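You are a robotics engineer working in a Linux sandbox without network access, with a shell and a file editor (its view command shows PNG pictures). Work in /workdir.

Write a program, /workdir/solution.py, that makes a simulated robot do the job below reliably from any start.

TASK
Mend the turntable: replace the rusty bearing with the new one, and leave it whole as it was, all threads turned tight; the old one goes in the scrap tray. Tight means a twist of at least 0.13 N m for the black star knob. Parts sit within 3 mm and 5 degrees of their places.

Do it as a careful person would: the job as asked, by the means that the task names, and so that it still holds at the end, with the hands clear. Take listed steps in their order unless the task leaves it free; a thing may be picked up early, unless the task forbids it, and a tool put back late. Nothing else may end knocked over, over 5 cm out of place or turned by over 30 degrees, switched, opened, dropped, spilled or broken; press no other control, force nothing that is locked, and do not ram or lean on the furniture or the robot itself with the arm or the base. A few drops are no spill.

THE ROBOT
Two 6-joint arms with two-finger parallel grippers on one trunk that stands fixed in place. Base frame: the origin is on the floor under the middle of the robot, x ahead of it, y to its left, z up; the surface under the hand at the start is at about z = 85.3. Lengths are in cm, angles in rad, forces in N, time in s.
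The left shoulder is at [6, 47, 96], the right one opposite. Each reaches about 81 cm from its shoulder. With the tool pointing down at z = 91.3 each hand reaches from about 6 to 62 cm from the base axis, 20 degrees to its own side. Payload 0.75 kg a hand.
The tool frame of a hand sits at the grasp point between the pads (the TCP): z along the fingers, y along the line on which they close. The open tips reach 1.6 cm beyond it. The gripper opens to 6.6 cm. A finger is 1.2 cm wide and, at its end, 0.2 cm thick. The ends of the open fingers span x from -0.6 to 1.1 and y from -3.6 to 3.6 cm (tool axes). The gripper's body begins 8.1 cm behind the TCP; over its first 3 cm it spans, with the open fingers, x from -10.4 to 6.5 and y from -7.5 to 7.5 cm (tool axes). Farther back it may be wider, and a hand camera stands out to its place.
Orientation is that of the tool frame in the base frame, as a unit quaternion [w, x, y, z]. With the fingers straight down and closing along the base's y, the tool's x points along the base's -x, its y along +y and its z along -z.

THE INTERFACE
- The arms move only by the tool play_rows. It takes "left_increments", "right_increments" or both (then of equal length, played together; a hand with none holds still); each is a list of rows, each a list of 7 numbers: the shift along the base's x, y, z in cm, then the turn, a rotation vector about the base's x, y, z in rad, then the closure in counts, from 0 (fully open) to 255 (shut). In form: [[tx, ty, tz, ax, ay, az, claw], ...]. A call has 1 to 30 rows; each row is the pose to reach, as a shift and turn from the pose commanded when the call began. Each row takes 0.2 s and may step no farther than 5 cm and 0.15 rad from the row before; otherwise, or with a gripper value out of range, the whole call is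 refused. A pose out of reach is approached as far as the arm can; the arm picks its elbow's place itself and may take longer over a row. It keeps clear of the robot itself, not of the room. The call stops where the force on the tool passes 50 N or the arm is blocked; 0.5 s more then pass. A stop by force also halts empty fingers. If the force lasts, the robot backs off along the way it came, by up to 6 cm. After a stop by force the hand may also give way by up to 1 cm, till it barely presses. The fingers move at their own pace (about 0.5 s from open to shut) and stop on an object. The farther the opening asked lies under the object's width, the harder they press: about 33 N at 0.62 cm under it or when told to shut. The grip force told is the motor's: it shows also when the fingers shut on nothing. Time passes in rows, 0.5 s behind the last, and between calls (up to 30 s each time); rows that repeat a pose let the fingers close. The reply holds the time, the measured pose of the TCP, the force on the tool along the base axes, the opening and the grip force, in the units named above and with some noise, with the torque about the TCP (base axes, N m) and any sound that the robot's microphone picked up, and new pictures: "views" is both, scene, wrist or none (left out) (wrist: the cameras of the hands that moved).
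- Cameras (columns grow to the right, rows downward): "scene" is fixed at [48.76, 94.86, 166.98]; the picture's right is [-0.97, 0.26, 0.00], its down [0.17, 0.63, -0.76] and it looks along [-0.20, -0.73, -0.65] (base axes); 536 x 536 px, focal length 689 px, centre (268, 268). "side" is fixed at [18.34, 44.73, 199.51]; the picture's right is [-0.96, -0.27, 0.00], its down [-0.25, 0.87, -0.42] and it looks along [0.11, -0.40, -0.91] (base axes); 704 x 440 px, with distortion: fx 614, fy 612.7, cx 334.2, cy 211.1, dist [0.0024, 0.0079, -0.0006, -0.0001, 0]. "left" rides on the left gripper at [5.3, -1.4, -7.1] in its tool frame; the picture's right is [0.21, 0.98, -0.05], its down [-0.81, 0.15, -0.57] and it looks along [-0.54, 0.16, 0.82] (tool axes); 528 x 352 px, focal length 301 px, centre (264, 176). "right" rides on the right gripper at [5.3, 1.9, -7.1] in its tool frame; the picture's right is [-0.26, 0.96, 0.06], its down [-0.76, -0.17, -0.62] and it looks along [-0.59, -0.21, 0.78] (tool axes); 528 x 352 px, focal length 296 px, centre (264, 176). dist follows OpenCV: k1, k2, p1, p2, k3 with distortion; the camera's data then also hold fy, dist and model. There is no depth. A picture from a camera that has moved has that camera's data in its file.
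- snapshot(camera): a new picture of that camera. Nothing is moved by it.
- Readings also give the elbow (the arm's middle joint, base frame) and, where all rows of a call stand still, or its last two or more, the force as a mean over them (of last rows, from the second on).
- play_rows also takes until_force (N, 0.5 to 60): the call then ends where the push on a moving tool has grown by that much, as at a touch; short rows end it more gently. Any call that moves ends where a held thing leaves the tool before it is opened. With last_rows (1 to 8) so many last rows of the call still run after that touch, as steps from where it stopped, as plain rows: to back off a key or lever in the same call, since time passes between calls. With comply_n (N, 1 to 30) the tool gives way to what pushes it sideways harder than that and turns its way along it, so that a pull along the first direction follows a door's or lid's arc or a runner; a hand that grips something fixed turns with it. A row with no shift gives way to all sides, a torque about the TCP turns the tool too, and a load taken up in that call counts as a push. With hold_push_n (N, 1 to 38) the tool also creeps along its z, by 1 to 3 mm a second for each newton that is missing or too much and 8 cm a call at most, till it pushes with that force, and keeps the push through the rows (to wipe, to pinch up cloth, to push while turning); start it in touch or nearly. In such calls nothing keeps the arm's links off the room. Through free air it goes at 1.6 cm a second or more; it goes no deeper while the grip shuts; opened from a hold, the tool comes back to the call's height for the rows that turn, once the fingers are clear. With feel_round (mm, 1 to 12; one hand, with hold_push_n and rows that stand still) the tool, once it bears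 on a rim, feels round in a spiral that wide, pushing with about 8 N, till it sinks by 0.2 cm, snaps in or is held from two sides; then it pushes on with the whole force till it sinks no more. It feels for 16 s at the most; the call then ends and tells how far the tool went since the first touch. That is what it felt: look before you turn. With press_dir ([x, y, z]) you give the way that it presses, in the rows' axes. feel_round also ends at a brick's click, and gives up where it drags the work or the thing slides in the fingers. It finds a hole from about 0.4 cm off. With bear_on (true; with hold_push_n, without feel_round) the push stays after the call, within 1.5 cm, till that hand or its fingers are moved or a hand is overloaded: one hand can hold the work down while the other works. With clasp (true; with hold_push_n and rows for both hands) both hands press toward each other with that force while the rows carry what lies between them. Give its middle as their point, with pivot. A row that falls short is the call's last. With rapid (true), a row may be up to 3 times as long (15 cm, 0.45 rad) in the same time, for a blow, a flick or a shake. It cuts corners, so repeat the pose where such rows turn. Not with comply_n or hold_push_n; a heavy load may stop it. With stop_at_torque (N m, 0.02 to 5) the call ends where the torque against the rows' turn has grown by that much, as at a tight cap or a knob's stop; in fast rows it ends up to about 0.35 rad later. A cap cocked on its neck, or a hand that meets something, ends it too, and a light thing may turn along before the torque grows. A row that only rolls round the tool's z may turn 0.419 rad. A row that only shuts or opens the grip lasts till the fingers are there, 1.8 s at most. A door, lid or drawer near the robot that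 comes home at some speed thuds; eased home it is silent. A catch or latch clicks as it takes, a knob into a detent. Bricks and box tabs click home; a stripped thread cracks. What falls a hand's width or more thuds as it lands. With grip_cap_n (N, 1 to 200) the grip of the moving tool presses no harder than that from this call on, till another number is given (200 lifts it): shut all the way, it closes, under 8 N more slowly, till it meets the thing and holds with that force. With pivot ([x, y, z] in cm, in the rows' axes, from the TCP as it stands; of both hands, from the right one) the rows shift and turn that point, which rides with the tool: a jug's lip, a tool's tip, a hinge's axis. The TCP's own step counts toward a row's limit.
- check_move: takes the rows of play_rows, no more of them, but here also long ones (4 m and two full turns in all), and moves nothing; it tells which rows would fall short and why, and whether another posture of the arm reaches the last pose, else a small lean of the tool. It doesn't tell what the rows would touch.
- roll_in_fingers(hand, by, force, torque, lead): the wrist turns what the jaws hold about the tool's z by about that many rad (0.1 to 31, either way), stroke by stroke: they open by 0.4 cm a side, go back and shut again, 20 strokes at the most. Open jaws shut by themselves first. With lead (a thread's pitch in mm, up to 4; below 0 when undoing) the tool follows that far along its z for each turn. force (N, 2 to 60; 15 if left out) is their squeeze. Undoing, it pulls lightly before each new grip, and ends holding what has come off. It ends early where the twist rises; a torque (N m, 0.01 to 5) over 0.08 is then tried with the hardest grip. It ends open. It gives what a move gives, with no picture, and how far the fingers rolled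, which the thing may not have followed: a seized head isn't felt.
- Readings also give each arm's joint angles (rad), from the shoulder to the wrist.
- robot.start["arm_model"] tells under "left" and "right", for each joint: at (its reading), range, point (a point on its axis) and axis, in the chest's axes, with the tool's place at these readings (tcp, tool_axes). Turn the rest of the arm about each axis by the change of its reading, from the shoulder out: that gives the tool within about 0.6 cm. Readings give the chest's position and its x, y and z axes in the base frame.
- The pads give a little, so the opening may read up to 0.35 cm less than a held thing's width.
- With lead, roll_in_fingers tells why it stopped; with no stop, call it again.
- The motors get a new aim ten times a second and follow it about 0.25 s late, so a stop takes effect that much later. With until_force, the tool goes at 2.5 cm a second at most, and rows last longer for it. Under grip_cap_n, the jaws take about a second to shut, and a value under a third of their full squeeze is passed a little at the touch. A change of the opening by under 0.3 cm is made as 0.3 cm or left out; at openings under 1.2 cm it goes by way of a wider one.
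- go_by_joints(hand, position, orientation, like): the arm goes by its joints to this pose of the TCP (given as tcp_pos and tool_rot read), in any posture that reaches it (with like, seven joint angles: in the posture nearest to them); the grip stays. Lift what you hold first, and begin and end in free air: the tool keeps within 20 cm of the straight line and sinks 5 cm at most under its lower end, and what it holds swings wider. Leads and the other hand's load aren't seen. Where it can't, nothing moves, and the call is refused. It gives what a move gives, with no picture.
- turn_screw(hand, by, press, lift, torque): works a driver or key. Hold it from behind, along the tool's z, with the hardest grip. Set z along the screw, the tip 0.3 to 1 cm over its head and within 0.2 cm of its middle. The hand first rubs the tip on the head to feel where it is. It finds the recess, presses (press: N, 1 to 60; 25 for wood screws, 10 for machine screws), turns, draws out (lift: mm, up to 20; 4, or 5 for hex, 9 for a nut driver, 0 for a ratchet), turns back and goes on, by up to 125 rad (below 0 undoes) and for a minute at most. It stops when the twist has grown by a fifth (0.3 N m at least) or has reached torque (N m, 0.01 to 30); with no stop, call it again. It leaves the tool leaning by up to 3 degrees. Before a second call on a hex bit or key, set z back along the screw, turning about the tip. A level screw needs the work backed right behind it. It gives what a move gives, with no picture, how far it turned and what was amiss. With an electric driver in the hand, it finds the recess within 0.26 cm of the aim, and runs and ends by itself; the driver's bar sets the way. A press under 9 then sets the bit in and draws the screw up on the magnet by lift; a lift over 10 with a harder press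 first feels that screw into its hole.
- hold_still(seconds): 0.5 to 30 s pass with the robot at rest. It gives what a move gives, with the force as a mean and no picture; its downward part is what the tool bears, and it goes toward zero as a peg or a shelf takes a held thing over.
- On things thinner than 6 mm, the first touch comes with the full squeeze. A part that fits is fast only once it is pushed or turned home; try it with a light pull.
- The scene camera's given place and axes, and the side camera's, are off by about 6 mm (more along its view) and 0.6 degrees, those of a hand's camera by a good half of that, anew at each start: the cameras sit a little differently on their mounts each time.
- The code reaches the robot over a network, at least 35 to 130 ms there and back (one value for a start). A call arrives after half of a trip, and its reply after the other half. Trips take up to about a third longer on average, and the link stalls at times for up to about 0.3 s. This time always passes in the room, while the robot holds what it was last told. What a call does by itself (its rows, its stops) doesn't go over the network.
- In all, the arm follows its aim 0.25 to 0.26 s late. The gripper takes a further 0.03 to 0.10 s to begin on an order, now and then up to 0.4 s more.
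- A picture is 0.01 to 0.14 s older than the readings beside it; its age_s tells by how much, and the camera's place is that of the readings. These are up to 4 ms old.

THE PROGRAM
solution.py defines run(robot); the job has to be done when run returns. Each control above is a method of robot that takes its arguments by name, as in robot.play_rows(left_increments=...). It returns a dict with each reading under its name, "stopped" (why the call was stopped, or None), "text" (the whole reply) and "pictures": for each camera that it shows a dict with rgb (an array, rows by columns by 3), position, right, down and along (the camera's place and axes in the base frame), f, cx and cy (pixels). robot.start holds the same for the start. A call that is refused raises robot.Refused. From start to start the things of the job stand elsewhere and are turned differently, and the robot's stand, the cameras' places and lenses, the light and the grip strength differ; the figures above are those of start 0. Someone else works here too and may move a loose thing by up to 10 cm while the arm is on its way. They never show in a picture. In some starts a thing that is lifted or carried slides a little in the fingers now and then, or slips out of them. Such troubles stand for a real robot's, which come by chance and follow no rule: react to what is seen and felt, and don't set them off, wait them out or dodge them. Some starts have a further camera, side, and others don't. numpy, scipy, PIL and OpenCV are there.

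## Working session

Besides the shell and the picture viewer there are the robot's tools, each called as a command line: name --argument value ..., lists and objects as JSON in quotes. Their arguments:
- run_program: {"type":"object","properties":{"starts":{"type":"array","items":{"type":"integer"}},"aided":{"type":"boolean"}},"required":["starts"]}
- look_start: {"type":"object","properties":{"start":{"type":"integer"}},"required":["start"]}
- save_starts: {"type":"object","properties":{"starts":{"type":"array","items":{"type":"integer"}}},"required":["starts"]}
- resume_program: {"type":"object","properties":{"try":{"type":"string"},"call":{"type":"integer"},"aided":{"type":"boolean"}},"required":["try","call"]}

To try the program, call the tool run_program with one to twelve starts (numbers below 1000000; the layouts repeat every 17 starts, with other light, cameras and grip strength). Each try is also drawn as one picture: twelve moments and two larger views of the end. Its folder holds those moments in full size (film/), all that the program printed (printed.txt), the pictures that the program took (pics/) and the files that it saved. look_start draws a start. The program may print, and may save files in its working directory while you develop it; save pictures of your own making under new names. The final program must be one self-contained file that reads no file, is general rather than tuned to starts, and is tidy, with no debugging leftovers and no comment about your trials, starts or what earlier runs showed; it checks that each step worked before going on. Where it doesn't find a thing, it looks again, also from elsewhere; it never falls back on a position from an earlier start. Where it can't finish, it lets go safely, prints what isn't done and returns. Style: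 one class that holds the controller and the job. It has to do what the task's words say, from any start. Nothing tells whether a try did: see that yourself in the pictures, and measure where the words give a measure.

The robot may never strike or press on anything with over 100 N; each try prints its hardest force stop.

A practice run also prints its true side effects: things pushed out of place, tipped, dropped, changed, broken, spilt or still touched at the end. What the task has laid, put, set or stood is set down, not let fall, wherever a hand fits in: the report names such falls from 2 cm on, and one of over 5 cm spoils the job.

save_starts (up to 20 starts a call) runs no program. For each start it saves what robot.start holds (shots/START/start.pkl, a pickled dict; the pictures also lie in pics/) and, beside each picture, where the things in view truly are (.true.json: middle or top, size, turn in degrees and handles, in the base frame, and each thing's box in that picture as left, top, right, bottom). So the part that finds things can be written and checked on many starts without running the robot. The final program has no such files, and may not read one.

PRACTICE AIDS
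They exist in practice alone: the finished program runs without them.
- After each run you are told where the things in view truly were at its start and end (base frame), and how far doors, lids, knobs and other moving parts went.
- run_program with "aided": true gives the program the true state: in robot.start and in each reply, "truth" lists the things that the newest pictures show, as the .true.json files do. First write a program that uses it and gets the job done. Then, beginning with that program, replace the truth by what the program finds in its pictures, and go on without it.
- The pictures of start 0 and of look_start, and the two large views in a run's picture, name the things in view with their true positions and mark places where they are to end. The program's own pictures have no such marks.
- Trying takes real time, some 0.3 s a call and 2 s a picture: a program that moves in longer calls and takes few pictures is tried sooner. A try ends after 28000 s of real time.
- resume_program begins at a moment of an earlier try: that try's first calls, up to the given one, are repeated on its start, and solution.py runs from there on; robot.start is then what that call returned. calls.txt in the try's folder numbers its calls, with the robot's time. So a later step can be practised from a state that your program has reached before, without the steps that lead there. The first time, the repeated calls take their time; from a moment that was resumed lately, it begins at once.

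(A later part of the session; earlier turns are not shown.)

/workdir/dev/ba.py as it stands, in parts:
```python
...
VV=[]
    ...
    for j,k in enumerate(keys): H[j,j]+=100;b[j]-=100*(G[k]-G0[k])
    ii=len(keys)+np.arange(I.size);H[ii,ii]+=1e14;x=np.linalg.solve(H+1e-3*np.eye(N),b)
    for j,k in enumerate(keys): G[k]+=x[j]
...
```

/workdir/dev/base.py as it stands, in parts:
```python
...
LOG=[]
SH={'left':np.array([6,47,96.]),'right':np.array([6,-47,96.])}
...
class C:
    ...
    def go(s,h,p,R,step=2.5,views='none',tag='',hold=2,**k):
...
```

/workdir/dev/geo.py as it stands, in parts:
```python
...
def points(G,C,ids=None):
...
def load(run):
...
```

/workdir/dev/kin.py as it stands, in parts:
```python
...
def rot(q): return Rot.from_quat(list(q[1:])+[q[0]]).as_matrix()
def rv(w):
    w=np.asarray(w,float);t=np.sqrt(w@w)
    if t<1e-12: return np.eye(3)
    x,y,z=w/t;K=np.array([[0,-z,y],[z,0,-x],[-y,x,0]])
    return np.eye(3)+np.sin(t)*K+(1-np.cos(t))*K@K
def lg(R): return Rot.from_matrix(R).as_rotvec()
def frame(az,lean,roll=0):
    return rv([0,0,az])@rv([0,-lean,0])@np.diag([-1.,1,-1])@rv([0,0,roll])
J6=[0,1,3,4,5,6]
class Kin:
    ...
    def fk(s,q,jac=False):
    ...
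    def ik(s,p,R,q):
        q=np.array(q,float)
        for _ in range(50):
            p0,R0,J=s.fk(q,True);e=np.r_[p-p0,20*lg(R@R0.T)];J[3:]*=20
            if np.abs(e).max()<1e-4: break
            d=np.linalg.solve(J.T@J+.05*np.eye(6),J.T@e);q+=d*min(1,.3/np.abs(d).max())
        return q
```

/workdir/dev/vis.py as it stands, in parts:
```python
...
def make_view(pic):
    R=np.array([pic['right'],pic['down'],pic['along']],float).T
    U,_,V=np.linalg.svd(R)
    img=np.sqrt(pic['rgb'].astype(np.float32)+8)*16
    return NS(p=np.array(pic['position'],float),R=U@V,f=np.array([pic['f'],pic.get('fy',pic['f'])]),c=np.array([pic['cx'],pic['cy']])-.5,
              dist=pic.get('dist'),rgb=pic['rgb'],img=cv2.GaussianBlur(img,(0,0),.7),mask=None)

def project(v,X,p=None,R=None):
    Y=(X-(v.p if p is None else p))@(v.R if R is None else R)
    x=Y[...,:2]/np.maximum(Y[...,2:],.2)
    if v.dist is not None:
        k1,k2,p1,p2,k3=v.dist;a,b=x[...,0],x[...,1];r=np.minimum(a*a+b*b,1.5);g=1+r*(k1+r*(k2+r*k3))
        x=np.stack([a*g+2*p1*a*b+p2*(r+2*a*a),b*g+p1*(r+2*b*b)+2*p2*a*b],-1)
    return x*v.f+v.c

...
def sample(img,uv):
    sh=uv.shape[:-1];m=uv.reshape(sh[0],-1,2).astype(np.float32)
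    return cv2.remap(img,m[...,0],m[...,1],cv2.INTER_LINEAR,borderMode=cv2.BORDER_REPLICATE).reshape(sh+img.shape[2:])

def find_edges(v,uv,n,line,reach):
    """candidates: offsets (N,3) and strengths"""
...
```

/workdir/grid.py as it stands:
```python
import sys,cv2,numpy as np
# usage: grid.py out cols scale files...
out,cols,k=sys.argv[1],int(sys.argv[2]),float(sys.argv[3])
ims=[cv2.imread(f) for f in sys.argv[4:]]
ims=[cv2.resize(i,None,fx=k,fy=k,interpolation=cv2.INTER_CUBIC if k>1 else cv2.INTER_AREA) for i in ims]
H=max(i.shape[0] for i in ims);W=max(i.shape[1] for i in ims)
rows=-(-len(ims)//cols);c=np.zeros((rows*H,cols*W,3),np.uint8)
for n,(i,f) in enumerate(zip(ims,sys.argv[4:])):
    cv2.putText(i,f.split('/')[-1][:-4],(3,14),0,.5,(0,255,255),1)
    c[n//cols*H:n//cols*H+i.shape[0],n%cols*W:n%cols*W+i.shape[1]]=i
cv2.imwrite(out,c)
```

```bash
cd /workdir
sed -i 's/x=np.linalg.solve(H+1e-3\*np.eye(N),b)/ii=len(keys)+np.arange(I.size);H[ii,ii]+=1e14;x=np.linalg.solve(H+1e-3*np.eye(N),b)/; s/;print(I\*100)//; s/^print(np.array(\[v.q.*//; s/^    print(r,s.*//' dev/ba.py
sed -i 's/g1=3.6,g2=4.6,g4=5.6/g1=3.5,g2=4.5,g4=5.5/' dev/geo.py
cat >> dev/ba.py <<'E'
for v in VV:
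    if v.run in (0,1,2):
        d=v.O-SH[v.h];A=rv([0,0,np.arctan2(d[1],d[0])]);dR=v.R@v.R0.T
        print(v.run,v.h,'%.2f'%v.q,'tcp',A.T@(v.p+dR@(v.tp-v.p0)-v.tp),'rot',A.T@np.degrees(lg(dR)))
for v in VV:
    v.X=points(G,(v.p-v.O)/v.s)[0][v.m[0]];v.img=None;v.mask=None;v.o={k:x for k,x in v.o.items() if k!='pictures'};v.rgb=None
pickle.dump((runs,VV),open('dev/vv.pkl','wb'))
E
python3 dev/ba.py
```

```text
0.8763350606911787
0.886160109281595
0.8889447873715509
0.8897255227065308
{'bR': 7.5, 'bH': 0.972, 'cR': 2.976, 'c0': 1.54, 'c1': 2.9, 'dR': 6.495, 'd0': 6.0, 'd1': 6.777, 'g1': 3.499, 'g2': 4.5, 'g4': 5.501, 'bT': 7.493, 'dT': 6.438, 'bZ': -0.044, 'hR': 1.983, 'k0': 8.629, 'kR': 2.278, 'k1': 9.564, 'kr': 1.337, 'l0': 10.834, 'lR': 1.282, 'l1': 12.168, 'rR': 2.188, 'r0': 4.606, 'eR': 2.6}
0 right 0.91 tcp [-0.68 -0.39 -0.72] rot [-1.6   1.88 -1.48]
0 right 0.89 tcp [-0.38 -0.1  -1.03] rot [-0.97  1.98 -0.38]
0 right 0.85 tcp [-0.08  0.14 -1.33] rot [-0.46  1.91  0.57]
0 right 0.79 tcp [-0.    0.17 -1.4 ] rot [-0.55  1.75  0.69]
0 right 0.79 tcp [-0.17  0.11 -1.31] rot [-0.45  1.79  0.43]
0 right 0.84 tcp [-0.07  0.03 -1.31] rot [-0.71  1.89  0.09]
0 right 0.94 tcp [-0.48 -0.33 -1.02] rot [-1.29  1.92 -1.16]
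0 right 0.91 tcp [-0.75 -0.41 -0.6 ] rot [-1.72  1.85 -1.53]
0 left 0.92 tcp [-0.31 -0.28 -0.08] rot [-2.39 -0.59  0.21]
0 left 0.93 tcp [-0.34 -0.24 -0.13] rot [-2.45 -0.64  0.53]
0 left 0.92 tcp [-0.4  -0.22 -0.22] rot [-2.3  -0.71  0.51]
0 left 0.89 tcp [-0.31 -0.19 -0.18] rot [-2.54 -0.56  0.42]
0 left 0.90 tcp [-0.3  -0.13 -0.13] rot [-2.57 -0.75  0.61]
0 left 0.88 tcp [-0.3   0.13 -0.09] rot [-2.48 -0.76  1.41]
0 left 0.80 tcp [-0.26  0.4  -0.07] rot [-2.2  -0.7   2.16]
0 left 0.89 tcp [-0.31 -0.16 -0.1 ] rot [-2.55 -0.75  0.64]
1 right 0.95 tcp [-0.36  0.24  0.01] rot [-3.1  -0.43  2.53]
1 right 0.87 tcp [-0.37  0.52 -0.14] rot [-3.54 -0.47  3.04]
1 right 0.74 tcp [-0.33  0.73 -0.24] rot [-3.66 -0.31  3.1 ]
1 right 0.94 tcp [-0.34  0.4  -0.14] rot [-3.47 -0.5   2.29]
1 right 0.87 tcp [-0.38  0.29 -0.37] rot [-3.62 -0.62  2.3 ]
1 right 0.95 tcp [-0.35  0.2   0.04] rot [-2.88 -0.45  2.65]
1 left 0.96 tcp [ 0.73  0.17 -0.04] rot [ 2.43 -0.71 -1.02]
1 left 0.95 tcp [ 0.76  0.07 -0.1 ] rot [ 2.49 -0.68 -1.47]
1 left 0.89 tcp [ 0.76 -0.04 -0.15] rot [ 2.41 -0.58 -1.62]
1 left 0.34 tcp [-1.11 -0.45  1.41] rot [ 0.84 -6.39 -0.11]
1 left 0.92 tcp [ 0.81 -0.11  0.13] rot [ 2.47 -0.69 -1.72]
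1 left 0.95 tcp [ 0.76 -0.28  0.29] rot [ 2.35 -0.77 -2.19]
1 left 0.87 tcp [ 0.7  -0.59  0.44] rot [ 2.08 -0.72 -3.06]
1 left 0.95 tcp [ 0.44  0.27 -0.09] rot [ 2.19 -1.19 -1.17]
1 left 0.95 tcp [ 0.69 -0.34 -0.14] rot [ 2.69 -0.31 -1.02]
1 left 0.97 tcp [0.79 0.02 0.07] rot [ 2.53 -0.74 -1.44]
2 right 0.91 tcp [ 0.12 -0.06 -0.24] rot [-2.47  0.2   0.88]
2 right 0.85 tcp [ 0.1   0.29 -0.35] rot [-2.12  0.1   1.83]
2 right 0.78 tcp [ 0.16  0.55 -0.41] rot [-1.96  0.15  2.47]
2 right 0.94 tcp [ 0.18  0.17 -0.41] rot [-2.47  0.09  1.34]
2 right 0.91 tcp [ 0.11  0.27 -0.63] rot [-2.27  0.56  1.48]
2 right 0.92 tcp [ 0.1  -0.12 -0.22] rot [-2.52  0.22  0.79]
2 left 0.94 tcp [-0.34 -0.07  0.44] rot [ 2.38 -1.5  -1.93]
2 left 0.94 tcp [-0.32 -0.2   0.4 ] rot [ 2.37 -1.48 -2.16]
2 left 0.92 tcp [-0.34 -0.36  0.37] rot [ 2.31 -1.56 -2.03]
2 left 0.97 tcp [-0.34 -0.46  0.33] rot [ 2.47 -1.45 -1.51]
2 left 0.92 tcp [-0.47 -0.39  0.33] rot [ 2.61 -1.53 -2.27]
2 left 0.91 tcp [-0.55 -0.47  0.27] rot [ 2.59 -1.6  -2.78]
2 left 0.86 tcp [-0.62 -0.7   0.22] rot [ 2.42 -1.46 -3.36]
2 left 0.95 tcp [-0.09 -0.77  0.4 ] rot [ 2.38 -1.61 -1.79]
2 left 0.97 tcp [-0.25  0.12  0.45] rot [ 2.25 -1.16 -1.8 ]
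2 left 0.91 tcp [-0.43 -0.22  0.35] rot [ 2.53 -1.54 -2.23]
```

```bash
cd /workdir; cat > dev/kfit.py <<'E'
import sys,glob;sys.path.insert(0,'/workdir/dev')
from geo import *
from scipy.optimize import least_squares
runs,VV=pickle.load(open('dev/vv.pkl','rb'))
mode=sys.argv[1]
for ri,r in enumerate(runs):
    st=pickle.load(open('shots/%s/start.pkl'%r.split('start')[1],'rb'))
    for h in ('left','right'):
        V=[v for v in VV if v.run==ri and v.h==h and v.q>.6];k=Kin(st,h)
        for v in V:
            v.qm=k.ik(v.tp,v.tR,np.array(v.o[h+'_joint angles'])[J6]);v.J=k.fk(v.qm,True)[2]
        mp=np.mean([v.tR.T@(v.p0-v.tp) for v in V],0);sd=np.std([v.tR.T@(v.p0-v.tp) for v in V],0)
        mR=Rot.from_matrix([v.tR.T@v.R0 for v in V]).mean().as_matrix();sr=np.degrees(np.std([lg(v.tR.T@v.R0@mR.T) for v in V],0))
        sig=np.r_[[.03]*6,[.3]*3,[.005]*3,[.04]*3,.002,[.01]*2]
        if 'b' in mode: sig[12:15]=.5
        if 'f' not in mode: sig[16:]=1e-6
        def pose(v,x):
            dq=x[:6].copy();dq[1]+=x[16]*(v.J[2,1]+45)/10;dq[2]+=x[17]*(v.J[2,2]+35)/10
            p,R=k.fk(v.qm+dq)
            a,b=(v.tR.T@(v.p0-v.tp),v.tR.T@v.R0) if 'c' in mode else (mp,mR)
            return p+R@(a+x[6:9])+x[12:15],R@rv(x[9:12])@b
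        def f(x):
            o=[x/sig]
            for v in V:
                i,obs,n,w,_,_=v.m;o.append(((project(v,v.X*v.s*(1+x[15])+v.O,*pose(v,x))-obs)*n).sum(1)*np.sqrt(w)*.3)
            return np.concatenate(o)
        x=least_squares(f,np.zeros(len(sig)),x_scale=sig).x
        E=[]
        for v in V:
            p,R=pose(v,x);top=v.O+[0,0,13.4*v.s];d=v.O-SH[h];A=rv([0,0,np.arctan2(d[1],d[0])])
            E.append(np.r_[A.T@(R@v.R.T@(top-v.p)*(1+x[15])+p-(v.O+[0,0,13.4*v.s*(1+x[15])])),np.degrees(A.T@R@v.R.T@[0,0,1])[:2]])
        print(ri,h[0],'dq',np.degrees(x[:6]),'m',x[6:9],np.degrees(x[9:12]),'b',x[12:15],'fl',np.degrees(x[16:]),'rms',np.sqrt(np.mean(np.square(E),0)),*([sd,sr] if mode=='-' else []))
E
python3 dev/kfit.py -; python3 dev/kfit.py cb | grep ' l '
```

```text
0 l dq [-0.65 -0.19 -0.05  2.71 -0.49  0.44] m [0.45 0.09 0.2 ] [-0.17 -0.05 -0.03] b [-0.11  0.11  0.02] fl [-0.  0.] rms [0.07 0.02 0.11 0.13 0.09] [0.01 0.01 0.02] [0.04 0.04 0.05]
0 r dq [ 0.22  0.97 -1.03 -2.08  2.43  1.6 ] m [0.35 0.04 0.28] [ 0.15 -0.26  0.05] b [ 0.03  0.04 -0.02] fl [0. 0.] rms [0.07 0.03 0.05 0.26 0.08] [0.01 0.02 0.01] [0.05 0.05 0.04]
1 l dq [ 1.27  0.05 -0.21 -2.59 -0.7  -0.14] m [-0.47  0.14  0.16] [0.1  0.12 0.01] b [-0.04  0.03  0.01] fl [-0.  0.] rms [0.02 0.02 0.03 0.07 0.06] [0.02 0.02 0.01] [0.06 0.04 0.05]
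1 r dq [ 0.84  0.22  0.02 -1.94 -0.69 -2.04] m [ 0.44  0.15 -0.23] [ 0.39  0.04 -0.06] b [0.01 0.01 0.  ] fl [-0. -0.] rms [0.05 0.02 0.03 0.06 0.09] [0.01 0.01 0.02] [0.02 0.03 0.05]
2 l dq [ 1.18 -0.27  0.36 -2.32 -1.23 -0.74] m [ 0.59 -0.12 -0.33] [-0.1  -0.36  0.02] b [-0.06  0.05  0.01] fl [-0.  0.] rms [0.02 0.01 0.04 0.08 0.04] [0.01 0.02 0.01] [0.05 0.05 0.05]
2 r dq [ 0.76  0.4   0.   -2.29 -0.23  0.23] m [-0.07  0.09  0.13] [ 0.21 -0.   -0.  ] b [ 0.01  0.01 -0.  ] fl [0. 0.] rms [0.08 0.02 0.06 0.06 0.07] [0.02 0.02 0.01] [0.05 0.03 0.05]
3 l dq [ 0.75  0.84 -0.28 -2.85  0.54  0.52] m [ 0.27  0.09 -0.29] [-0.01 -0.14 -0.03] b [ 0.1  -0.1  -0.04] fl [ 0. -0.] rms [0.04 0.01 0.08 0.2  0.1 ] [0.02 0.01 0.02] [0.04 0.05 0.04]
3 r dq [ 0.32  0.28  0.29 -1.02 -0.42  0.94] m [ 0.47  0.53 -0.28] [ 0.41  0.01 -0.01] b [-0.   -0.01  0.  ] fl [-0. -0.] rms [0.05 0.02 0.03 0.14 0.13] [0.02 0.02 0.02] [0.05 0.07 0.03]
4 l dq [-1.33 -0.34  0.58  2.85 -0.02  1.24] m [-0.02 -0.22 -0.38] [ 0.08  0.2  -0.02] b [-0.    0.01  0.01] fl [-0.  0.] rms [0.02 0.01 0.02 0.12 0.05] [0.02 0.02 0.01] [0.03 0.02 0.05]
4 r dq [ 0.86 -1.1   1.92 -2.56 -4.03 -1.17] m [-0.37  1.35 -0.23] [ 0.12 -1.28 -0.15] b [-0.07 -0.09  0.03] fl [-0. -0.] rms [0.29 0.42 0.17 0.28 0.78] [0.01 0.02 0.01] [0.04 0.04 0.04]
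5 l dq [ 0.49 -0.09  0.09 -0.43 -0.86  1.8 ] m [ 0.17 -0.38  0.21] [-0.03 -0.42 -0.03] b [-0.12  0.1   0.03] fl [-0.  0.] rms [0.03 0.01 0.05 0.15 0.09] [0.01 0.02 0.02] [0.04 0.05 0.06]
5 r dq [ 0.47 -0.13 -0.27 -0.53 -1.14  4.46] m [0.29 0.22 0.32] [-0.47  0.02  0.12] b [-0.02 -0.04  0.  ] fl [-0.  0.] rms [0.04 0.02 0.03 0.09 0.1 ] [0.02 0.02 0.02] [0.04 0.03 0.05]
0 l dq [-0.64  0.29 -0.34  2.62 -0.61  0.46] m [0.17 0.02 0.11] [-0.1  -0.03 -0.02] b [-0.32  0.4  -0.02] fl [0. 0.] rms [0.02 0.02 0.01 0.07 0.07]
1 l dq [ 1.16  0.27 -0.44 -2.59 -0.6  -0.21] m [-0.51  0.16  0.1 ] [0.12 0.09 0.  ] b [-0.17  0.   -0.04] fl [0. 0.] rms [0.02 0.01 0.02 0.06 0.04]
2 l dq [ 1.05 -0.03  0.13 -2.31 -1.27 -0.71] m [ 0.57 -0.16 -0.38] [-0.1  -0.32  0.02] b [-0.21  0.07  0.03] fl [-0. -0.] rms [0.02 0.01 0.02 0.05 0.03]
3 l dq [ 0.68 -0.14  0.52 -2.83  0.39  0.44] m [ 0.35  0.08 -0.16] [-0.03  0.02 -0.03] b [ 0.31 -0.4   0.01] fl [ 0. -0.] rms [0.02 0.01 0.02 0.08 0.02]
4 l dq [-1.23 -0.23  0.64  2.83 -0.05  1.15] m [-0.02 -0.22 -0.35] [ 0.08  0.14 -0.01] b [0.08 0.07 0.14] fl [0. 0.] rms [0.02 0.01 0.02 0.11 0.05]
5 l dq [ 0.51  0.24 -0.03 -0.44 -1.14  1.86] m [ 0.09 -0.38  0.12] [-0.07 -0.28 -0.02] b [-0.26  0.21  0.08] fl [-0. -0.] rms [0.02 0.01 0.03 0.11 0.04]
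```

```bash
cd /workdir
cat > dev/f1.py <<'E'
import sys,glob;sys.path.insert(0,'/workdir/dev')
from geo import *
ims=[]
for s,h in [(1,'left'),(3,'left'),(11,'left'),(16,'right')]:
    o=pickle.load(open(f'shots/{s}/start.pkl','rb'));v=make_view(o['pictures'][h])
    im=(255*(v.rgb[...,::-1]/255.)**.55).astype(np.uint8);k=1.6
    im=cv2.resize(im,None,fx=k,fy=k,interpolation=cv2.INTER_CUBIC)
    p,R=np.array(o[h+'_tcp_pos']),rot(o[h+'_tool_rot'])
    for sg in (-1,1):
        for P in [(.6,3.3,1.6),(-.6,3.3,1.6),(0,3.3,0),(0,3.3,-1),(0,3.3,-2),(0,0,0)]:
            u=project(v,R@(np.array(P)*[1,sg,1])+p);cv2.circle(im,tuple((u*k).astype(int)),3,(0,0,255),-1)
    ims.append(im)
cv2.imwrite('v/a.png',np.vstack([np.hstack(ims[:2]),np.hstack(ims[2:])]))
E
python3 dev/f1.py
```

```text
(no output)
```

View /workdir/v/a.png

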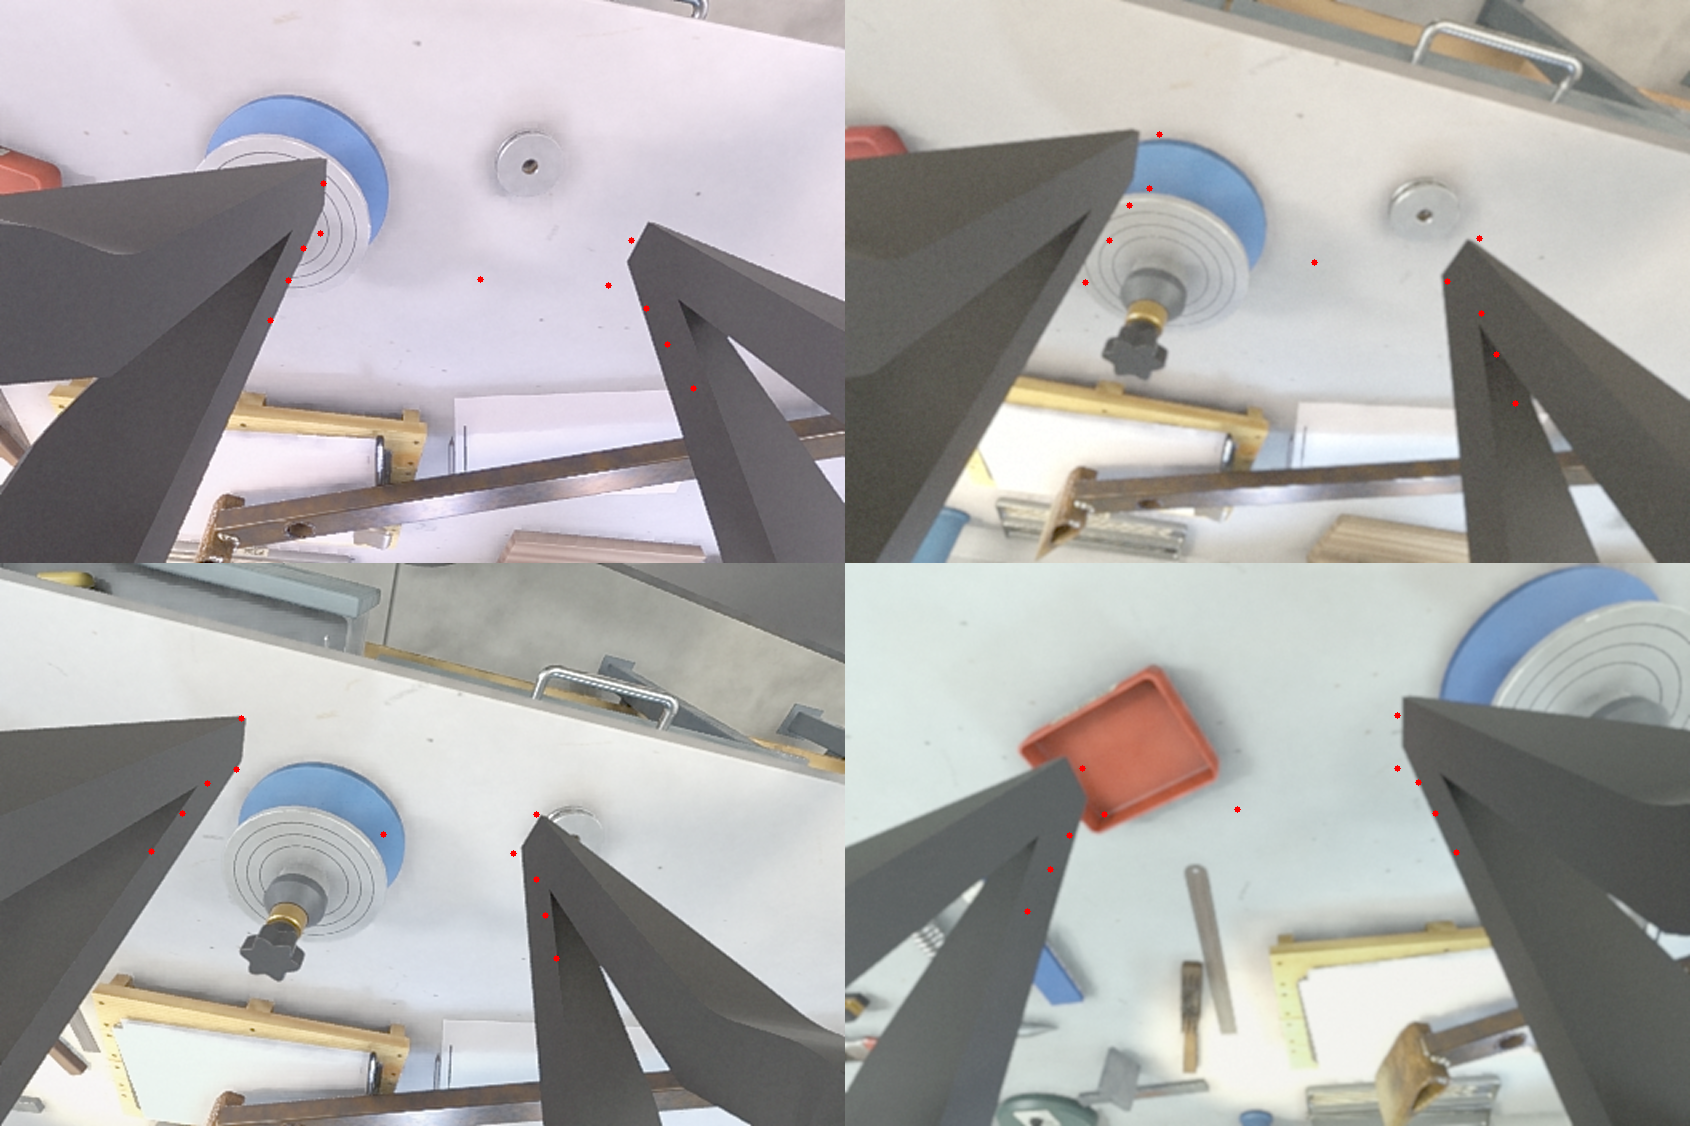

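```bash
cd /workdir; cat > dev/f2.py <<'E'
import sys,glob;sys.path.insert(0,'/workdir/dev')
from geo import *
from scipy.optimize import least_squares
F0=np.array([.8,-.3,1.6,0., -1.6,0., 2.2,1.5, .1])
def fpts(F,w,N=(24,8,24)):
    a,b,z,y0,cx,cy,dx,dy,ty=F
    V=np.array([[dx,dy,-1.5],[a,y0+ty,z],[a,y0,z],[b,y0,z],[cx,cy,-2.5]]);X=[];T=[];S=[]
    for sg in (-1,1):
        P=(V+[0,w/2,0])*[1,sg,1]
        for (i,j),n in zip(((0,1),(2,3),(3,4)),N):
            t=np.linspace(.15,.85,n) if n<10 else np.linspace(.04,.96,n);X.append(P[i]+t[:,None]*(P[j]-P[i]));T.append(np.tile((P[j]-P[i])*sg,(n,1)))
    return np.vstack(X),np.vstack(T)
def local(o,h):
    v=make_view(o['pictures'][h]);p,R=np.array(o[h+'_tcp_pos']),rot(o[h+'_tool_rot']);v.p=R.T@(v.p-p);v.R=R.T@v.R;v.w=o[h+'_width'];return v
cams={}
for s in range(20):
    o=pickle.load(open(f'shots/{s}/start.pkl','rb'))
    for h in ('left','right'): cams[s,h]=[local(o,h)]
for r in ['runs/003_start0']+sorted(glob.glob('runs/004*')):
    for t,h,c,o in pickle.load(open(r+'/log.pkl','rb')):
        if t=='g' and o['pictures'] and 1<o[h+'_width']<6: cams[int(r.split('start')[1]),h].append(local(o,h))
def geom(v,F,x):
    X,T=fpts(F,v.w);p,R=v.p+x[:3],rv(x[3:])@v.R;uv=project(v,X,p,R);t=project(v,X+.001*T,p,R)-uv;t/=np.linalg.norm(t,axis=1)[:,None]
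    return uv,np.c_[-t[:,1],t[:,0]]
M={}
for key,V in cams.items():
    v=V[0];X,T=fpts(F0,v.w);uv,n=geom(v,F0,np.zeros(6));g=np.arange(-.9,.91,.06);D=np.stack(np.meshgrid(g,g,g),-1).reshape(-1,3)
    U=project(v,X[None]-D[:,None]);L=cv2.GaussianBlur(v.img.mean(2),(0,0),2)
    sc=np.clip(sample(L,U+n*5)-sample(L,U-n*5),-30,30);w=np.tile(np.r_[[1]*24,[3]*8,[1]*24],2);sc=(sc*w).mean(1)
    M[key]=np.r_[D[np.abs(sc).argmax()],0,0,0]
F=F0.copy();keys=list(cams)
for reach in (14,8,4,2,2):
    meas={}
    for key in keys:
        for j,v in enumerate(cams[key]):
            uv,n=geom(v,F,M[key]);off,st=find_edges(v,uv,n,np.zeros(len(uv),bool),reach);ok=(st[:,0]>8)&(uv>5).all(1)&(uv<[523,347]).all(1)
            meas[key,j]=(uv+n*np.where(ok,off[:,0],0)[:,None],n,ok)
    def rr(key,F,x): return np.concatenate([((geom(v,F,x)[0]-meas[key,j][0])*meas[key,j][1]).sum(1)*meas[key,j][2] for j,v in enumerate(cams[key])])
    for it in range(4):
        N=len(F)+6*len(keys);H=np.zeros((N,N));b=np.zeros(N);Q=[]
        for j,key in enumerate(keys):
            x=M[key];r=rr(key,F,x);e=1e-4;J=(np.array([rr(key,F+d*e,x) for d in np.eye(len(F))]+[rr(key,F,x+d*e) for d in np.eye(6)])-r).T/e
            w=1/(1+(r/(reach/4))**2)**2;ix=np.r_[np.arange(len(F)),len(F)+6*j+np.arange(6)];H[np.ix_(ix,ix)]+=J.T@(J*w[:,None]);b[ix]-=J.T@(w*r)
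            P=1/np.array([.3]*3+[.005]*3)**2;H[ix[-6:],ix[-6:]]+=P;b[ix[-6:]]-=P*x;Q.append(np.median(np.abs(r)))
        x=np.linalg.solve(H+1e-2*np.eye(N),b);F+=x[:len(F)]
        for j,key in enumerate(keys): M[key]=M[key]+x[len(F)+6*j:][:6]
    print(np.round(F,3).tolist(),np.mean(Q),np.max(Q))
A=np.array(list(M.values()));print(A[:,:3].std(0),np.abs(A[:,:3]).max(0),np.degrees(A[:,3:]).std(0),np.degrees(A[:,3:]).mean(0))
for s in (0,13,2,4,5,7): print(M[s,'left'][:3],np.degrees(M[s,'left'][3:]))
E
python3 dev/f2.py
```

```text
[0.553, -0.289, 1.663, 0.023, -1.736, 0.411, 1.618, 0.692, 0.641] 0.4447241768588345 1.3236040172089574
[0.62, -0.29, 1.664, -0.0, -1.742, 0.395, 1.506, 1.033, 0.417] 0.2410151781468079 1.988982730490333
[0.678, -0.274, 1.634, -0.008, -1.746, 0.398, 1.393, 1.378, 0.276] 0.13933838040337382 0.31991659657621885
[0.709, -0.253, 1.581, -0.013, -1.721, 0.393, 1.344, 1.525, 0.233] 0.11310092536391785 0.23512273888577823
[0.71, -0.252, 1.579, -0.014, -1.725, 0.395, 1.331, 1.562, 0.23] 0.10439668641794023 0.2325881017827973
[0.3 0.2 0.3] [0.67 0.5  0.7 ] [0.18 0.11 0.23] [ 0.01 -0.   -0.01]
[0.1  0.11 0.22] [ 0.2   0.2  -0.51]
[-0.67  0.15  0.14] [ 0.13 -0.   -0.15]
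[ 0.42 -0.15 -0.39] [-0.15 -0.19  0.02]
[ 0.23  0.08 -0.09] [-0.18  0.02  0.04]
[-0.14 -0.15 -0.25] [ 0.11  0.13 -0.09]
[-0.07 -0.32  0.19] [ 0.11 -0.21 -0.1 ]
```

```bash
cd /workdir
cat > solution.py <<'E'
import sys
sys.path.insert(0,'/workdir/dev')
from base import *
def run(robot):
    c=C(robot);rng=np.random.default_rng(0)
    o=robot.go_by_joints(hand='right',position=[30,-30,110],orientation=[0,0,1,0]);print(o['text'][-300:],o['right_tcp_pos'])
    k=Kin(robot.start,'left');h='left'
    for d,z,az in [(55,106,-.6),(46,92,-.2),(32,92,0),(50,104,-.5)]:
        p=SH[h]*[1,1,0]+[d*np.cos(az),d*np.sin(az),z];R=frame(az,.3);qq=Rot.from_matrix(R).as_quat()
        o=robot.go_by_joints(hand=h,position=p.tolist(),orientation=[qq[3],*qq[:3]]);c.cmd[h]=(p,R);LOG.append(('j',h,c.cmd[h],o))
        q0=k.ik(p,R,np.array(o[h+'_joint angles'])[J6])
        for i in range(20):
            q=q0+rng.uniform(-.025,.025,6)
            c.go(h,*k.fk(q),tag='r',hold=1)
            if i%5==0: c.go(h,*k.fk(q),tag='h',hold=5)
    pickle.dump(LOG,open('log.pkl','wb'))
E
cat > dev/a2.py <<'E'
import pickle,sys;sys.path.insert(0,'dev')
from kin import *
np.set_printoptions(precision=1)
for run in sys.argv[1:]:
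    L=pickle.load(open(run+'/log.pkl','rb'));k=Kin(L[0][3],'left');h='left';G=[]
    for tag,h,c,o in L[1:]:
        q=np.array(o[h+'_joint angles'])[J6];qc=k.ik(*c,q)
        if tag=='j': G.append([]);last=q
        G[-1].append((tag,(qc-q)*1e3,(q-last)*1e3,k.fk(q,True)[2][2]));last=q
    for g in G:
        E=np.array([e for t,e,d,_ in g if t=='r']);D=np.array([d for t,e,d,_ in g if t=='r'])
        print('lever',g[0][3][[1,2,4]],'gbj',g[0][1],'creep',np.abs([d for t,e,d,_ in g if t=='h']).max(0))
        for sg in (1,-1): print('   ',sg,np.array([E[sg*D[:,j]>2,j].mean() for j in range(6)]),np.array([E[sg*D[:,j]>2,j].std() for j in range(6)]))
E
```

```text
(no output)
```

run_program --starts '[0,5]' --aided true

```text
start 0: the program ran to its end; ended at 120 s after 101 calls; force stops 0; side effects: none; picture: runs/005_start0/film.png
truly, at the start (base frame, cm): turntable base middle [45.3, 7.0, 92.3], turned -89.0 degrees; new bearing middle [42.5, 28.9, 86.1], turned -52.0 degrees; aluminium turntable disc middle [45.3, 7.0, 92.9], turned -89.0 degrees; centring cone middle [45.3, 7.0, 95.4], turned -89.0 degrees; brass collar middle [45.3, 7.0, 97.3], turned -89.0 degrees; black star knob middle [45.3, 7.0, 99.7], turned 1.0 degrees; scrap top [41.7, -21.0, 85.6], turned -91.0 degrees; scrap tray middle [41.7, -21.0, 86.6], turned -91.0 degrees
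truly, at the end (base frame, cm): turntable base middle [45.3, 7.0, 92.3], turned -89.0 degrees; new bearing middle [42.5, 28.9, 86.1], turned -52.0 degrees; aluminium turntable disc middle [45.3, 7.0, 92.9], turned -89.0 degrees; centring cone middle [45.3, 7.0, 95.4], turned -89.0 degrees; brass collar middle [45.3, 7.0, 97.3], turned -89.0 degrees; black star knob middle [45.3, 7.0, 99.7], turned 1.0 degrees; scrap top [41.7, -21.0, 85.6], turned -91.0 degrees; pen cap middle [71.9, 17.2, 89.6], turned 88.0 degrees; scrap tray middle [41.7, -21.0, 86.6], turned -91.0 degrees; rusty pry bar middle [71.9, 49.0, 89.8], turned -69.0 degrees; fineliner pen middle [77.1, 17.8, 89.4], turned 87.0 degrees; part-used welding rod middle [77.3, 28.3, 85.5], turned -166.0 degrees; first bench drawer middle [44.9, 31.8, 71.3], slid to 0.0 (shut 0.0, open 36.0); short pencil middle [78.2, 26.8, 85.6], turned -168.0 degrees; loose paper sheet middle [74.0, 41.6, 85.3], its own corners [[60.3, 53.5, 85.3], [67.4, 24.7, 85.3], [87.8, 29.7, 85.3], [80.7, 58.5, 85.4]], 100% lying open; worn eraser middle [85.3, 26.7, 85.6], turned -142.0 degrees
truly, parts that move: second bench drawer slides from 0 (shut) to 360 (open) mm: 0 at the start, 0 to 0 on the way, 0 at the end; first bench drawer slides from 0 (shut) to 360 (open) mm: 0 at the start, 0 to 0 on the way, 0 at the end
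_force: [5.0, 4.0, 4.3]
right_moment: [-0.17, 0.13, -0.07]
right_width: 6.61
right_grasp_force: 0.1
right_joint angles: [0.618, -0.192, 0.0, 1.669, 0.0, 1.686, 0.614]
right_elbow: [6.09, -46.89, 126.6]
chest position: [-0.0, 0.01, 96.0]
chest axes: [[1.0, 0.0, 0.0], [0.0, 1.0, 0.0], [0.0, 0.0, 1.0]] [30.12, -29.85, 109.41]

start 5: the program ran to its end; ended at 121 s after 101 calls; force stops 0; side effects: none; picture: runs/005_start5/film.png
truly, at the start (base frame, cm): turntable base middle [46.6, 7.1, 90.7], turned -89.0 degrees; new bearing middle [43.2, 22.7, 84.8], turned 153.0 degrees; aluminium turntable disc middle [46.6, 7.1, 91.3], turned -89.0 degrees; centring cone middle [46.6, 7.1, 93.7], turned -89.0 degrees; brass collar middle [46.6, 7.1, 95.5], turned -89.0 degrees; black star knob middle [46.6, 7.1, 97.6], turned -89.0 degrees; scrap top [40.7, -14.2, 84.4], turned -98.0 degrees; scrap tray middle [40.7, -14.2, 85.4], turned -98.0 degrees
truly, at the end (base frame, cm): turntable base middle [46.6, 7.1, 90.7], turned -89.0 degrees; new bearing middle [43.2, 22.7, 84.8], turned 153.0 degrees; aluminium turntable disc middle [46.6, 7.1, 91.3], turned -89.0 degrees; centring cone middle [46.6, 7.1, 93.7], turned -89.0 degrees; brass collar middle [46.6, 7.1, 95.5], turned -89.0 degrees; black star knob middle [46.6, 7.1, 97.6], turned -89.0 degrees; scrap top [40.7, -14.2, 84.4], turned -98.0 degrees; pen cap middle [73.2, 17.3, 88.4], turned 89.0 degrees; scrap tray middle [40.7, -14.2, 85.4], turned -98.0 degrees; rusty pry bar middle [73.4, 49.0, 88.5], turned -69.0 degrees; fineliner pen middle [78.5, 17.7, 88.2], turned 89.0 degrees; part-used welding rod middle [78.7, 28.3, 84.2], turned -166.0 degrees; first bench drawer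 middle [46.3, 31.9, 70.1], slid to 0.0 (shut 0.0, open 36.0); short pencil middle [79.6, 26.8, 84.3], turned -168.0 degrees; loose paper sheet middle [75.4, 41.6, 84.1], its own corners [[61.7, 53.6, 84.1], [68.7, 24.7, 84.1], [89.1, 29.6, 84.1], [82.1, 58.5, 84.1]], 100% lying open; worn eraser middle [86.7, 26.6, 84.4], turned -142.0 degrees
truly, parts that move: second bench drawer slides from 0 (shut) to 360 (open) mm: 0 at the start, 0 to 0 on the way, 0 at the end; first bench drawer slides from 0 (shut) to 360 (open) mm: 0 at the start, 0 to 0 on the way, 0 at the end
t_force: [5.8, 4.4, 4.0]
right_moment: [-0.06, 0.24, 0.0]
right_width: 6.6
right_grasp_force: 0.1
right_joint angles: [0.62, -0.188, 0.0, 1.663, 0.002, 1.689, 0.621]
right_elbow: [6.21, -46.89, 126.6]
chest position: [0.01, -0.0, 95.99]
chest axes: [[1.0, 0.0, 0.0], [0.0, 1.0, 0.0], [0.0, 0.0, 1.0]] [30.09, -29.78, 109.45]
```

```bash
cd /workdir; python3 dev/a2.py runs/005*
```

```text
lever [-54.7 -35.   -5.4] gbj [ -1.9  -7.  -18.   -2.9  -3.5   1.3] creep [0. 0. 0. 0. 2. 2.]
    1 [  1.2 -11.8  -4.1   2.2  -0.5   0.3] [ 1.3 11.2  4.2  2.   3.9  1.9]
    -1 [ -0.5 -26.4 -13.8   0.2  -1.9  -1.9] [ 1.6 13.6  5.4  1.9  4.6  1.7]
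lever [-45.8 -32.1  -5.3] gbj [  1.1 -27.5  -1.3  -2.   -1.7   6.3] creep [0. 2. 2. 0. 0. 0.]
    1 [-0.3 -4.6  0.7  1.   0.4 -1. ] [1.8 2.3 3.1 2.  2.6 4.1]
    -1 [ -1.8 -27.9 -14.9   1.4  -2.8  -1.8] [1.5 1.9 2.2 2.9 2.7 3.3]
lever [-31.9 -31.   -5.5] gbj [ -1.9 -18.1   3.1   0.   -4.4  -0.7] creep [4. 0. 0. 5. 0. 9.]
    1 [ 4.3 -1.2 -0.7  0.9  2.4  2.4] [2.4 1.8 2.2 3.5 1.9 4.9]
    -1 [ -1.8 -16.6 -17.1  -2.3  -3.1   1.4] [2.3 1.2 2.1 3.5 2.5 5.3]
lever [-49.7 -35.4  -5.5] gbj [  1.1  -6.7 -14.5   0.1  -2.3  -0.7] creep [0. 0. 0. 0. 0. 0.]
    1 [ 1.3 -5.2 -4.4  2.5  0.5  2.8] [1.7 2.2 4.8 1.6 2.2 2.8]
    -1 [ -1.7 -29.  -15.5  -1.4  -2.6  -1.7] [1.3 0.5 1.8 2.7 3.  2.1]
lever [-54.8 -35.   -5.4] gbj [  0.9  -6.6 -16.6  -0.1  -3.4  -3.8] creep [0. 0. 4. 0. 0. 0.]
    1 [  2.1 -14.7   2.2   3.6  -1.8   2.9] [1.7 5.7 8.6 2.2 5.1 3.2]
    -1 [ -0.1 -29.9  -4.5  -2.   -6.3  -2.1] [1.4 8.8 3.4 2.8 4.5 3.2]
lever [-45.8 -32.1  -5.3] gbj [ -1.1 -27.5  -1.4   1.9  -1.7  -0.8] creep [0. 0. 2. 0. 2. 0.]
    1 [ 2.5 -6.7 -1.1  3.3 -0.7  0.6] [3.7 5.  2.6 3.4 2.8 5.1]
    -1 [ -1.5 -29.3 -15.3  -3.   -3.3   1.1] [3.  1.5 3.1 4.8 3.4 5.5]
lever [-31.9 -30.8  -5.4] gbj [ -2.1 -20.3   4.1  -0.1  -9.4  -0.8] creep [0. 0. 0. 0. 2. 0.]
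    1 [ 1.6 -4.  -0.8  4.7  0.3 -1.7] [2.2 3.1 3.1 4.1 3.3 6.6]
    -1 [ -2.9 -18.5 -12.7  -0.9  -4.    0.2] [3.1 2.1 3.4 2.5 3.4 5.9]
lever [-49.7 -35.5  -5.5] gbj [  2.9  -4.6 -19.7  -5.1   4.7   1.2] creep [0. 0. 0. 0. 2. 0.]
    1 [ 3.1 -4.6 -6.7  1.8  0.6  5. ] [2.4 3.3 6.2 3.  4.2 2.9]
    -1 [  0.8 -23.4 -15.3  -1.9   1.2   0.8] [2.1 7.5 4.4 1.8 3.8 3. ]
```

```bash
cd /workdir; cat > dev/a3.py <<'E'
import pickle,sys;sys.path.insert(0,'dev')
from kin import *
L=pickle.load(open('runs/005_start0/log.pkl','rb'));k=Kin(L[0][3],'left');h='left';last=0;lc=0
I=lambda a:' '.join('%3d'%x for x in np.round(a))
for tag,h,c,o in L[1:14]+L[51:70]:
    q=np.array(o[h+'_joint angles'])[J6];qc=k.ik(*c,q);p,R=k.fk(q)
    print(tag,I((qc-lc)*1e3),'|',I((q-last)*1e3),'|',I((qc-q)*1e3),'|',I((p-o[h+'_tcp_pos'])*100),I(lg(R@rot(o[h+'_tool_rot']).T)*1e3),'|',o[h+'_moment'][2]);last=q;lc=qc
E
python3 dev/a3.py
```

```text
j 600 501 881   0 1460  -1 | 602 508 899   3 1464  -2 |  -2  -7 -18  -3  -4   1 |   1  -2  -1   1  -2   0 | -0.01
r   7 -12 -23 -24  16  21 |   2   0 -28 -24  14  23 |   3 -18 -13  -3  -2  -1 |  -1  -3  -3  -1   1  -1 | -0.02
h   0   0   0   0   0   0 |   0   0   0   0   0   0 |   3 -18 -13  -3  -2  -1 |  -2  -4  -3  -1   1  -1 | -0.04
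r  -2  23  25  46   0 -46 |   0  12  12  44   0 -44 |   1  -7   0  -1  -2  -3 |  -1  -5  -4  -2   2   0 | 0.03
r  13 -35   9 -38   2  27 |  14  -9  16 -39  -3  25 |   0 -33  -7   0   4  -1 |   0  -1   1   1   0   0 | -0.02
r -28  19 -35  -3 -10   5 | -28   0 -21  -3  -9   1 |   0 -14 -21   0   3   4 |  -1  -3   7   0  -2  -1 | -0.04
r  16  -2  48  43   1   0 |  14   0  33  40   5   4 |   2 -16  -5   3  -1   0 |  -3  -2  -2   0   1  -1 | 0.0
r   4   0 -43 -13  -8 -17 |   3   0 -38 -11  -3 -12 |   3 -16 -10   1  -6  -5 |   3   6   3   0  -1   3 | -0.02
h   0   0   0   0   0   0 |   0   0   0   0  -2  -2 |   3 -16 -10   1  -4  -3 |   3   6   3   0   1   2 | -0.01
r -10  25  40 -18   2   1 |  -7  14  35 -17  -3  -2 |  -1  -4  -5   0   1  -1 |   0   6   3   1  -2   0 | 0.02
r   5 -28 -27  27 -17  15 |   2   2 -25  24  -9  16 |   3 -34  -7   3  -7  -2 |   1   1   1   2  -1   0 | -0.03
r -26  25  20 -33  32 -28 | -21  -2  23 -29  21 -30 |  -2  -7 -11  -1   4   0 |  -2   1   7  -2  -2   0 | 0.0
r  13 -34 -17  28 -32   0 |   9  -3 -21  24 -19   0 |   2 -38  -6   3  -9   0 |   1   0  -5   1   0  -1 | -0.01
j -592 -666 1418 -15 -718  22 | -588 -686 1408 -12 -723  23 |  -2 -18   3   0  -4  -1 |   1   0   2   0  -2   1 | -0.02
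r -16  23  15  -1  16   5 | -18  10  16   2   9  -2 |   0  -5   2  -3   2   6 |  -4   1   0   1   1  -2 | 0.0
h   0   0   0   0   0   0 |   0   0   0   0   0   0 |   0  -5   2  -3   2   6 |  -4   1   0   1   1  -2 | 0.04
r  24  -2 -37  18 -22 -14 |  21   0 -17  10 -16  -8 |   3  -7 -18   5  -3   1 |  -1  -2  -1   2   0   0 | 0.0
r  17  -7  21 -21  25 -12 |  12   0   7  -9  16 -18 |   8 -14  -4  -7   5   7 |  -3   1  -1  -1   1  -2 | 0.02
r -14   0  16  -5  -4   7 |  -5   0  15 -12   0   9 |  -1 -14  -3   0   1   5 |   0   3   0   2   0   0 | 0.03
r -17 -19 -13 -10 -19 -11 | -17 -15   0  -8 -14  -4 |  -2 -17 -16  -2  -4  -3 |  -1  -1  -1   1  -1   0 | 0.06
r  19  22 -20  30  21  49 |  15   5 -19  26  16  44 |   2  -1 -17   1   1   2 |  -3   3   3   1  -1   2 | -0.1
h   0   0   0   0   0   0 |   0   0   0   0   0   0 |   2  -1 -17   1   1   2 |  -3   4   3   1  -1   0 | -0.02
r   5 -21  42  14 -16 -11 |   0  -5  26  19 -14 -16 |   7 -17  -1  -4  -1   7 |   2   4  -1   1   1   2 | -0.06
r   4   3  -6 -14 -10   1 |   6   0   0 -16  -7   5 |   5 -14  -7  -2  -5   3 |   3   4   0   2  -1  -1 | 0.02
r -17 -19 -24 -31   9 -17 | -13 -19 -10 -28   0 -17 |   1 -14 -20  -5   4   3 |  -1   4  -2   1   1   1 | 0.05
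r  -7  25 -13  43  10  20 |  -3  10 -16  35  12  14 |  -4   0 -18   3   3   9 |   2  -1   5   1   1  -2 | -0.06
r  24   0  -4 -11  -6   0 |  12   3  -3  -3  -2   5 |   8  -3 -19  -5  -1   4 |  -2   4   1   0   1   1 | 0.01
h   0   0   0   0   0   0 |   0   0   0   0   0   0 |   8  -3 -19  -5  -1   4 |  -2   4   1   0   1   1 | -0.04
r -18  11  48 -18 -20 -22 | -12   9  31 -21 -21 -22 |   2   0  -2  -2   0   4 |   3   1   1  -1  -1  -1 | 0.03
r  11 -19 -20 -11  28  -6 |  12  -3  -5 -18  25   7 |   1 -16 -18   4   3  -9 |   1   0   0   2   0  -1 | 0.0
r -28  21  -1  18   9 -10 | -26   5  -4  21   7 -14 |  -1   0 -15   1   5  -4 |   4   3   6   1  -2   1 | 0.0
r  25 -27 -19  10 -27  12 |  21 -11 -17  11 -16   8 |   3 -16 -17   0  -6   0 |  -4   2  -1  -1   1   1 | -0.05
```

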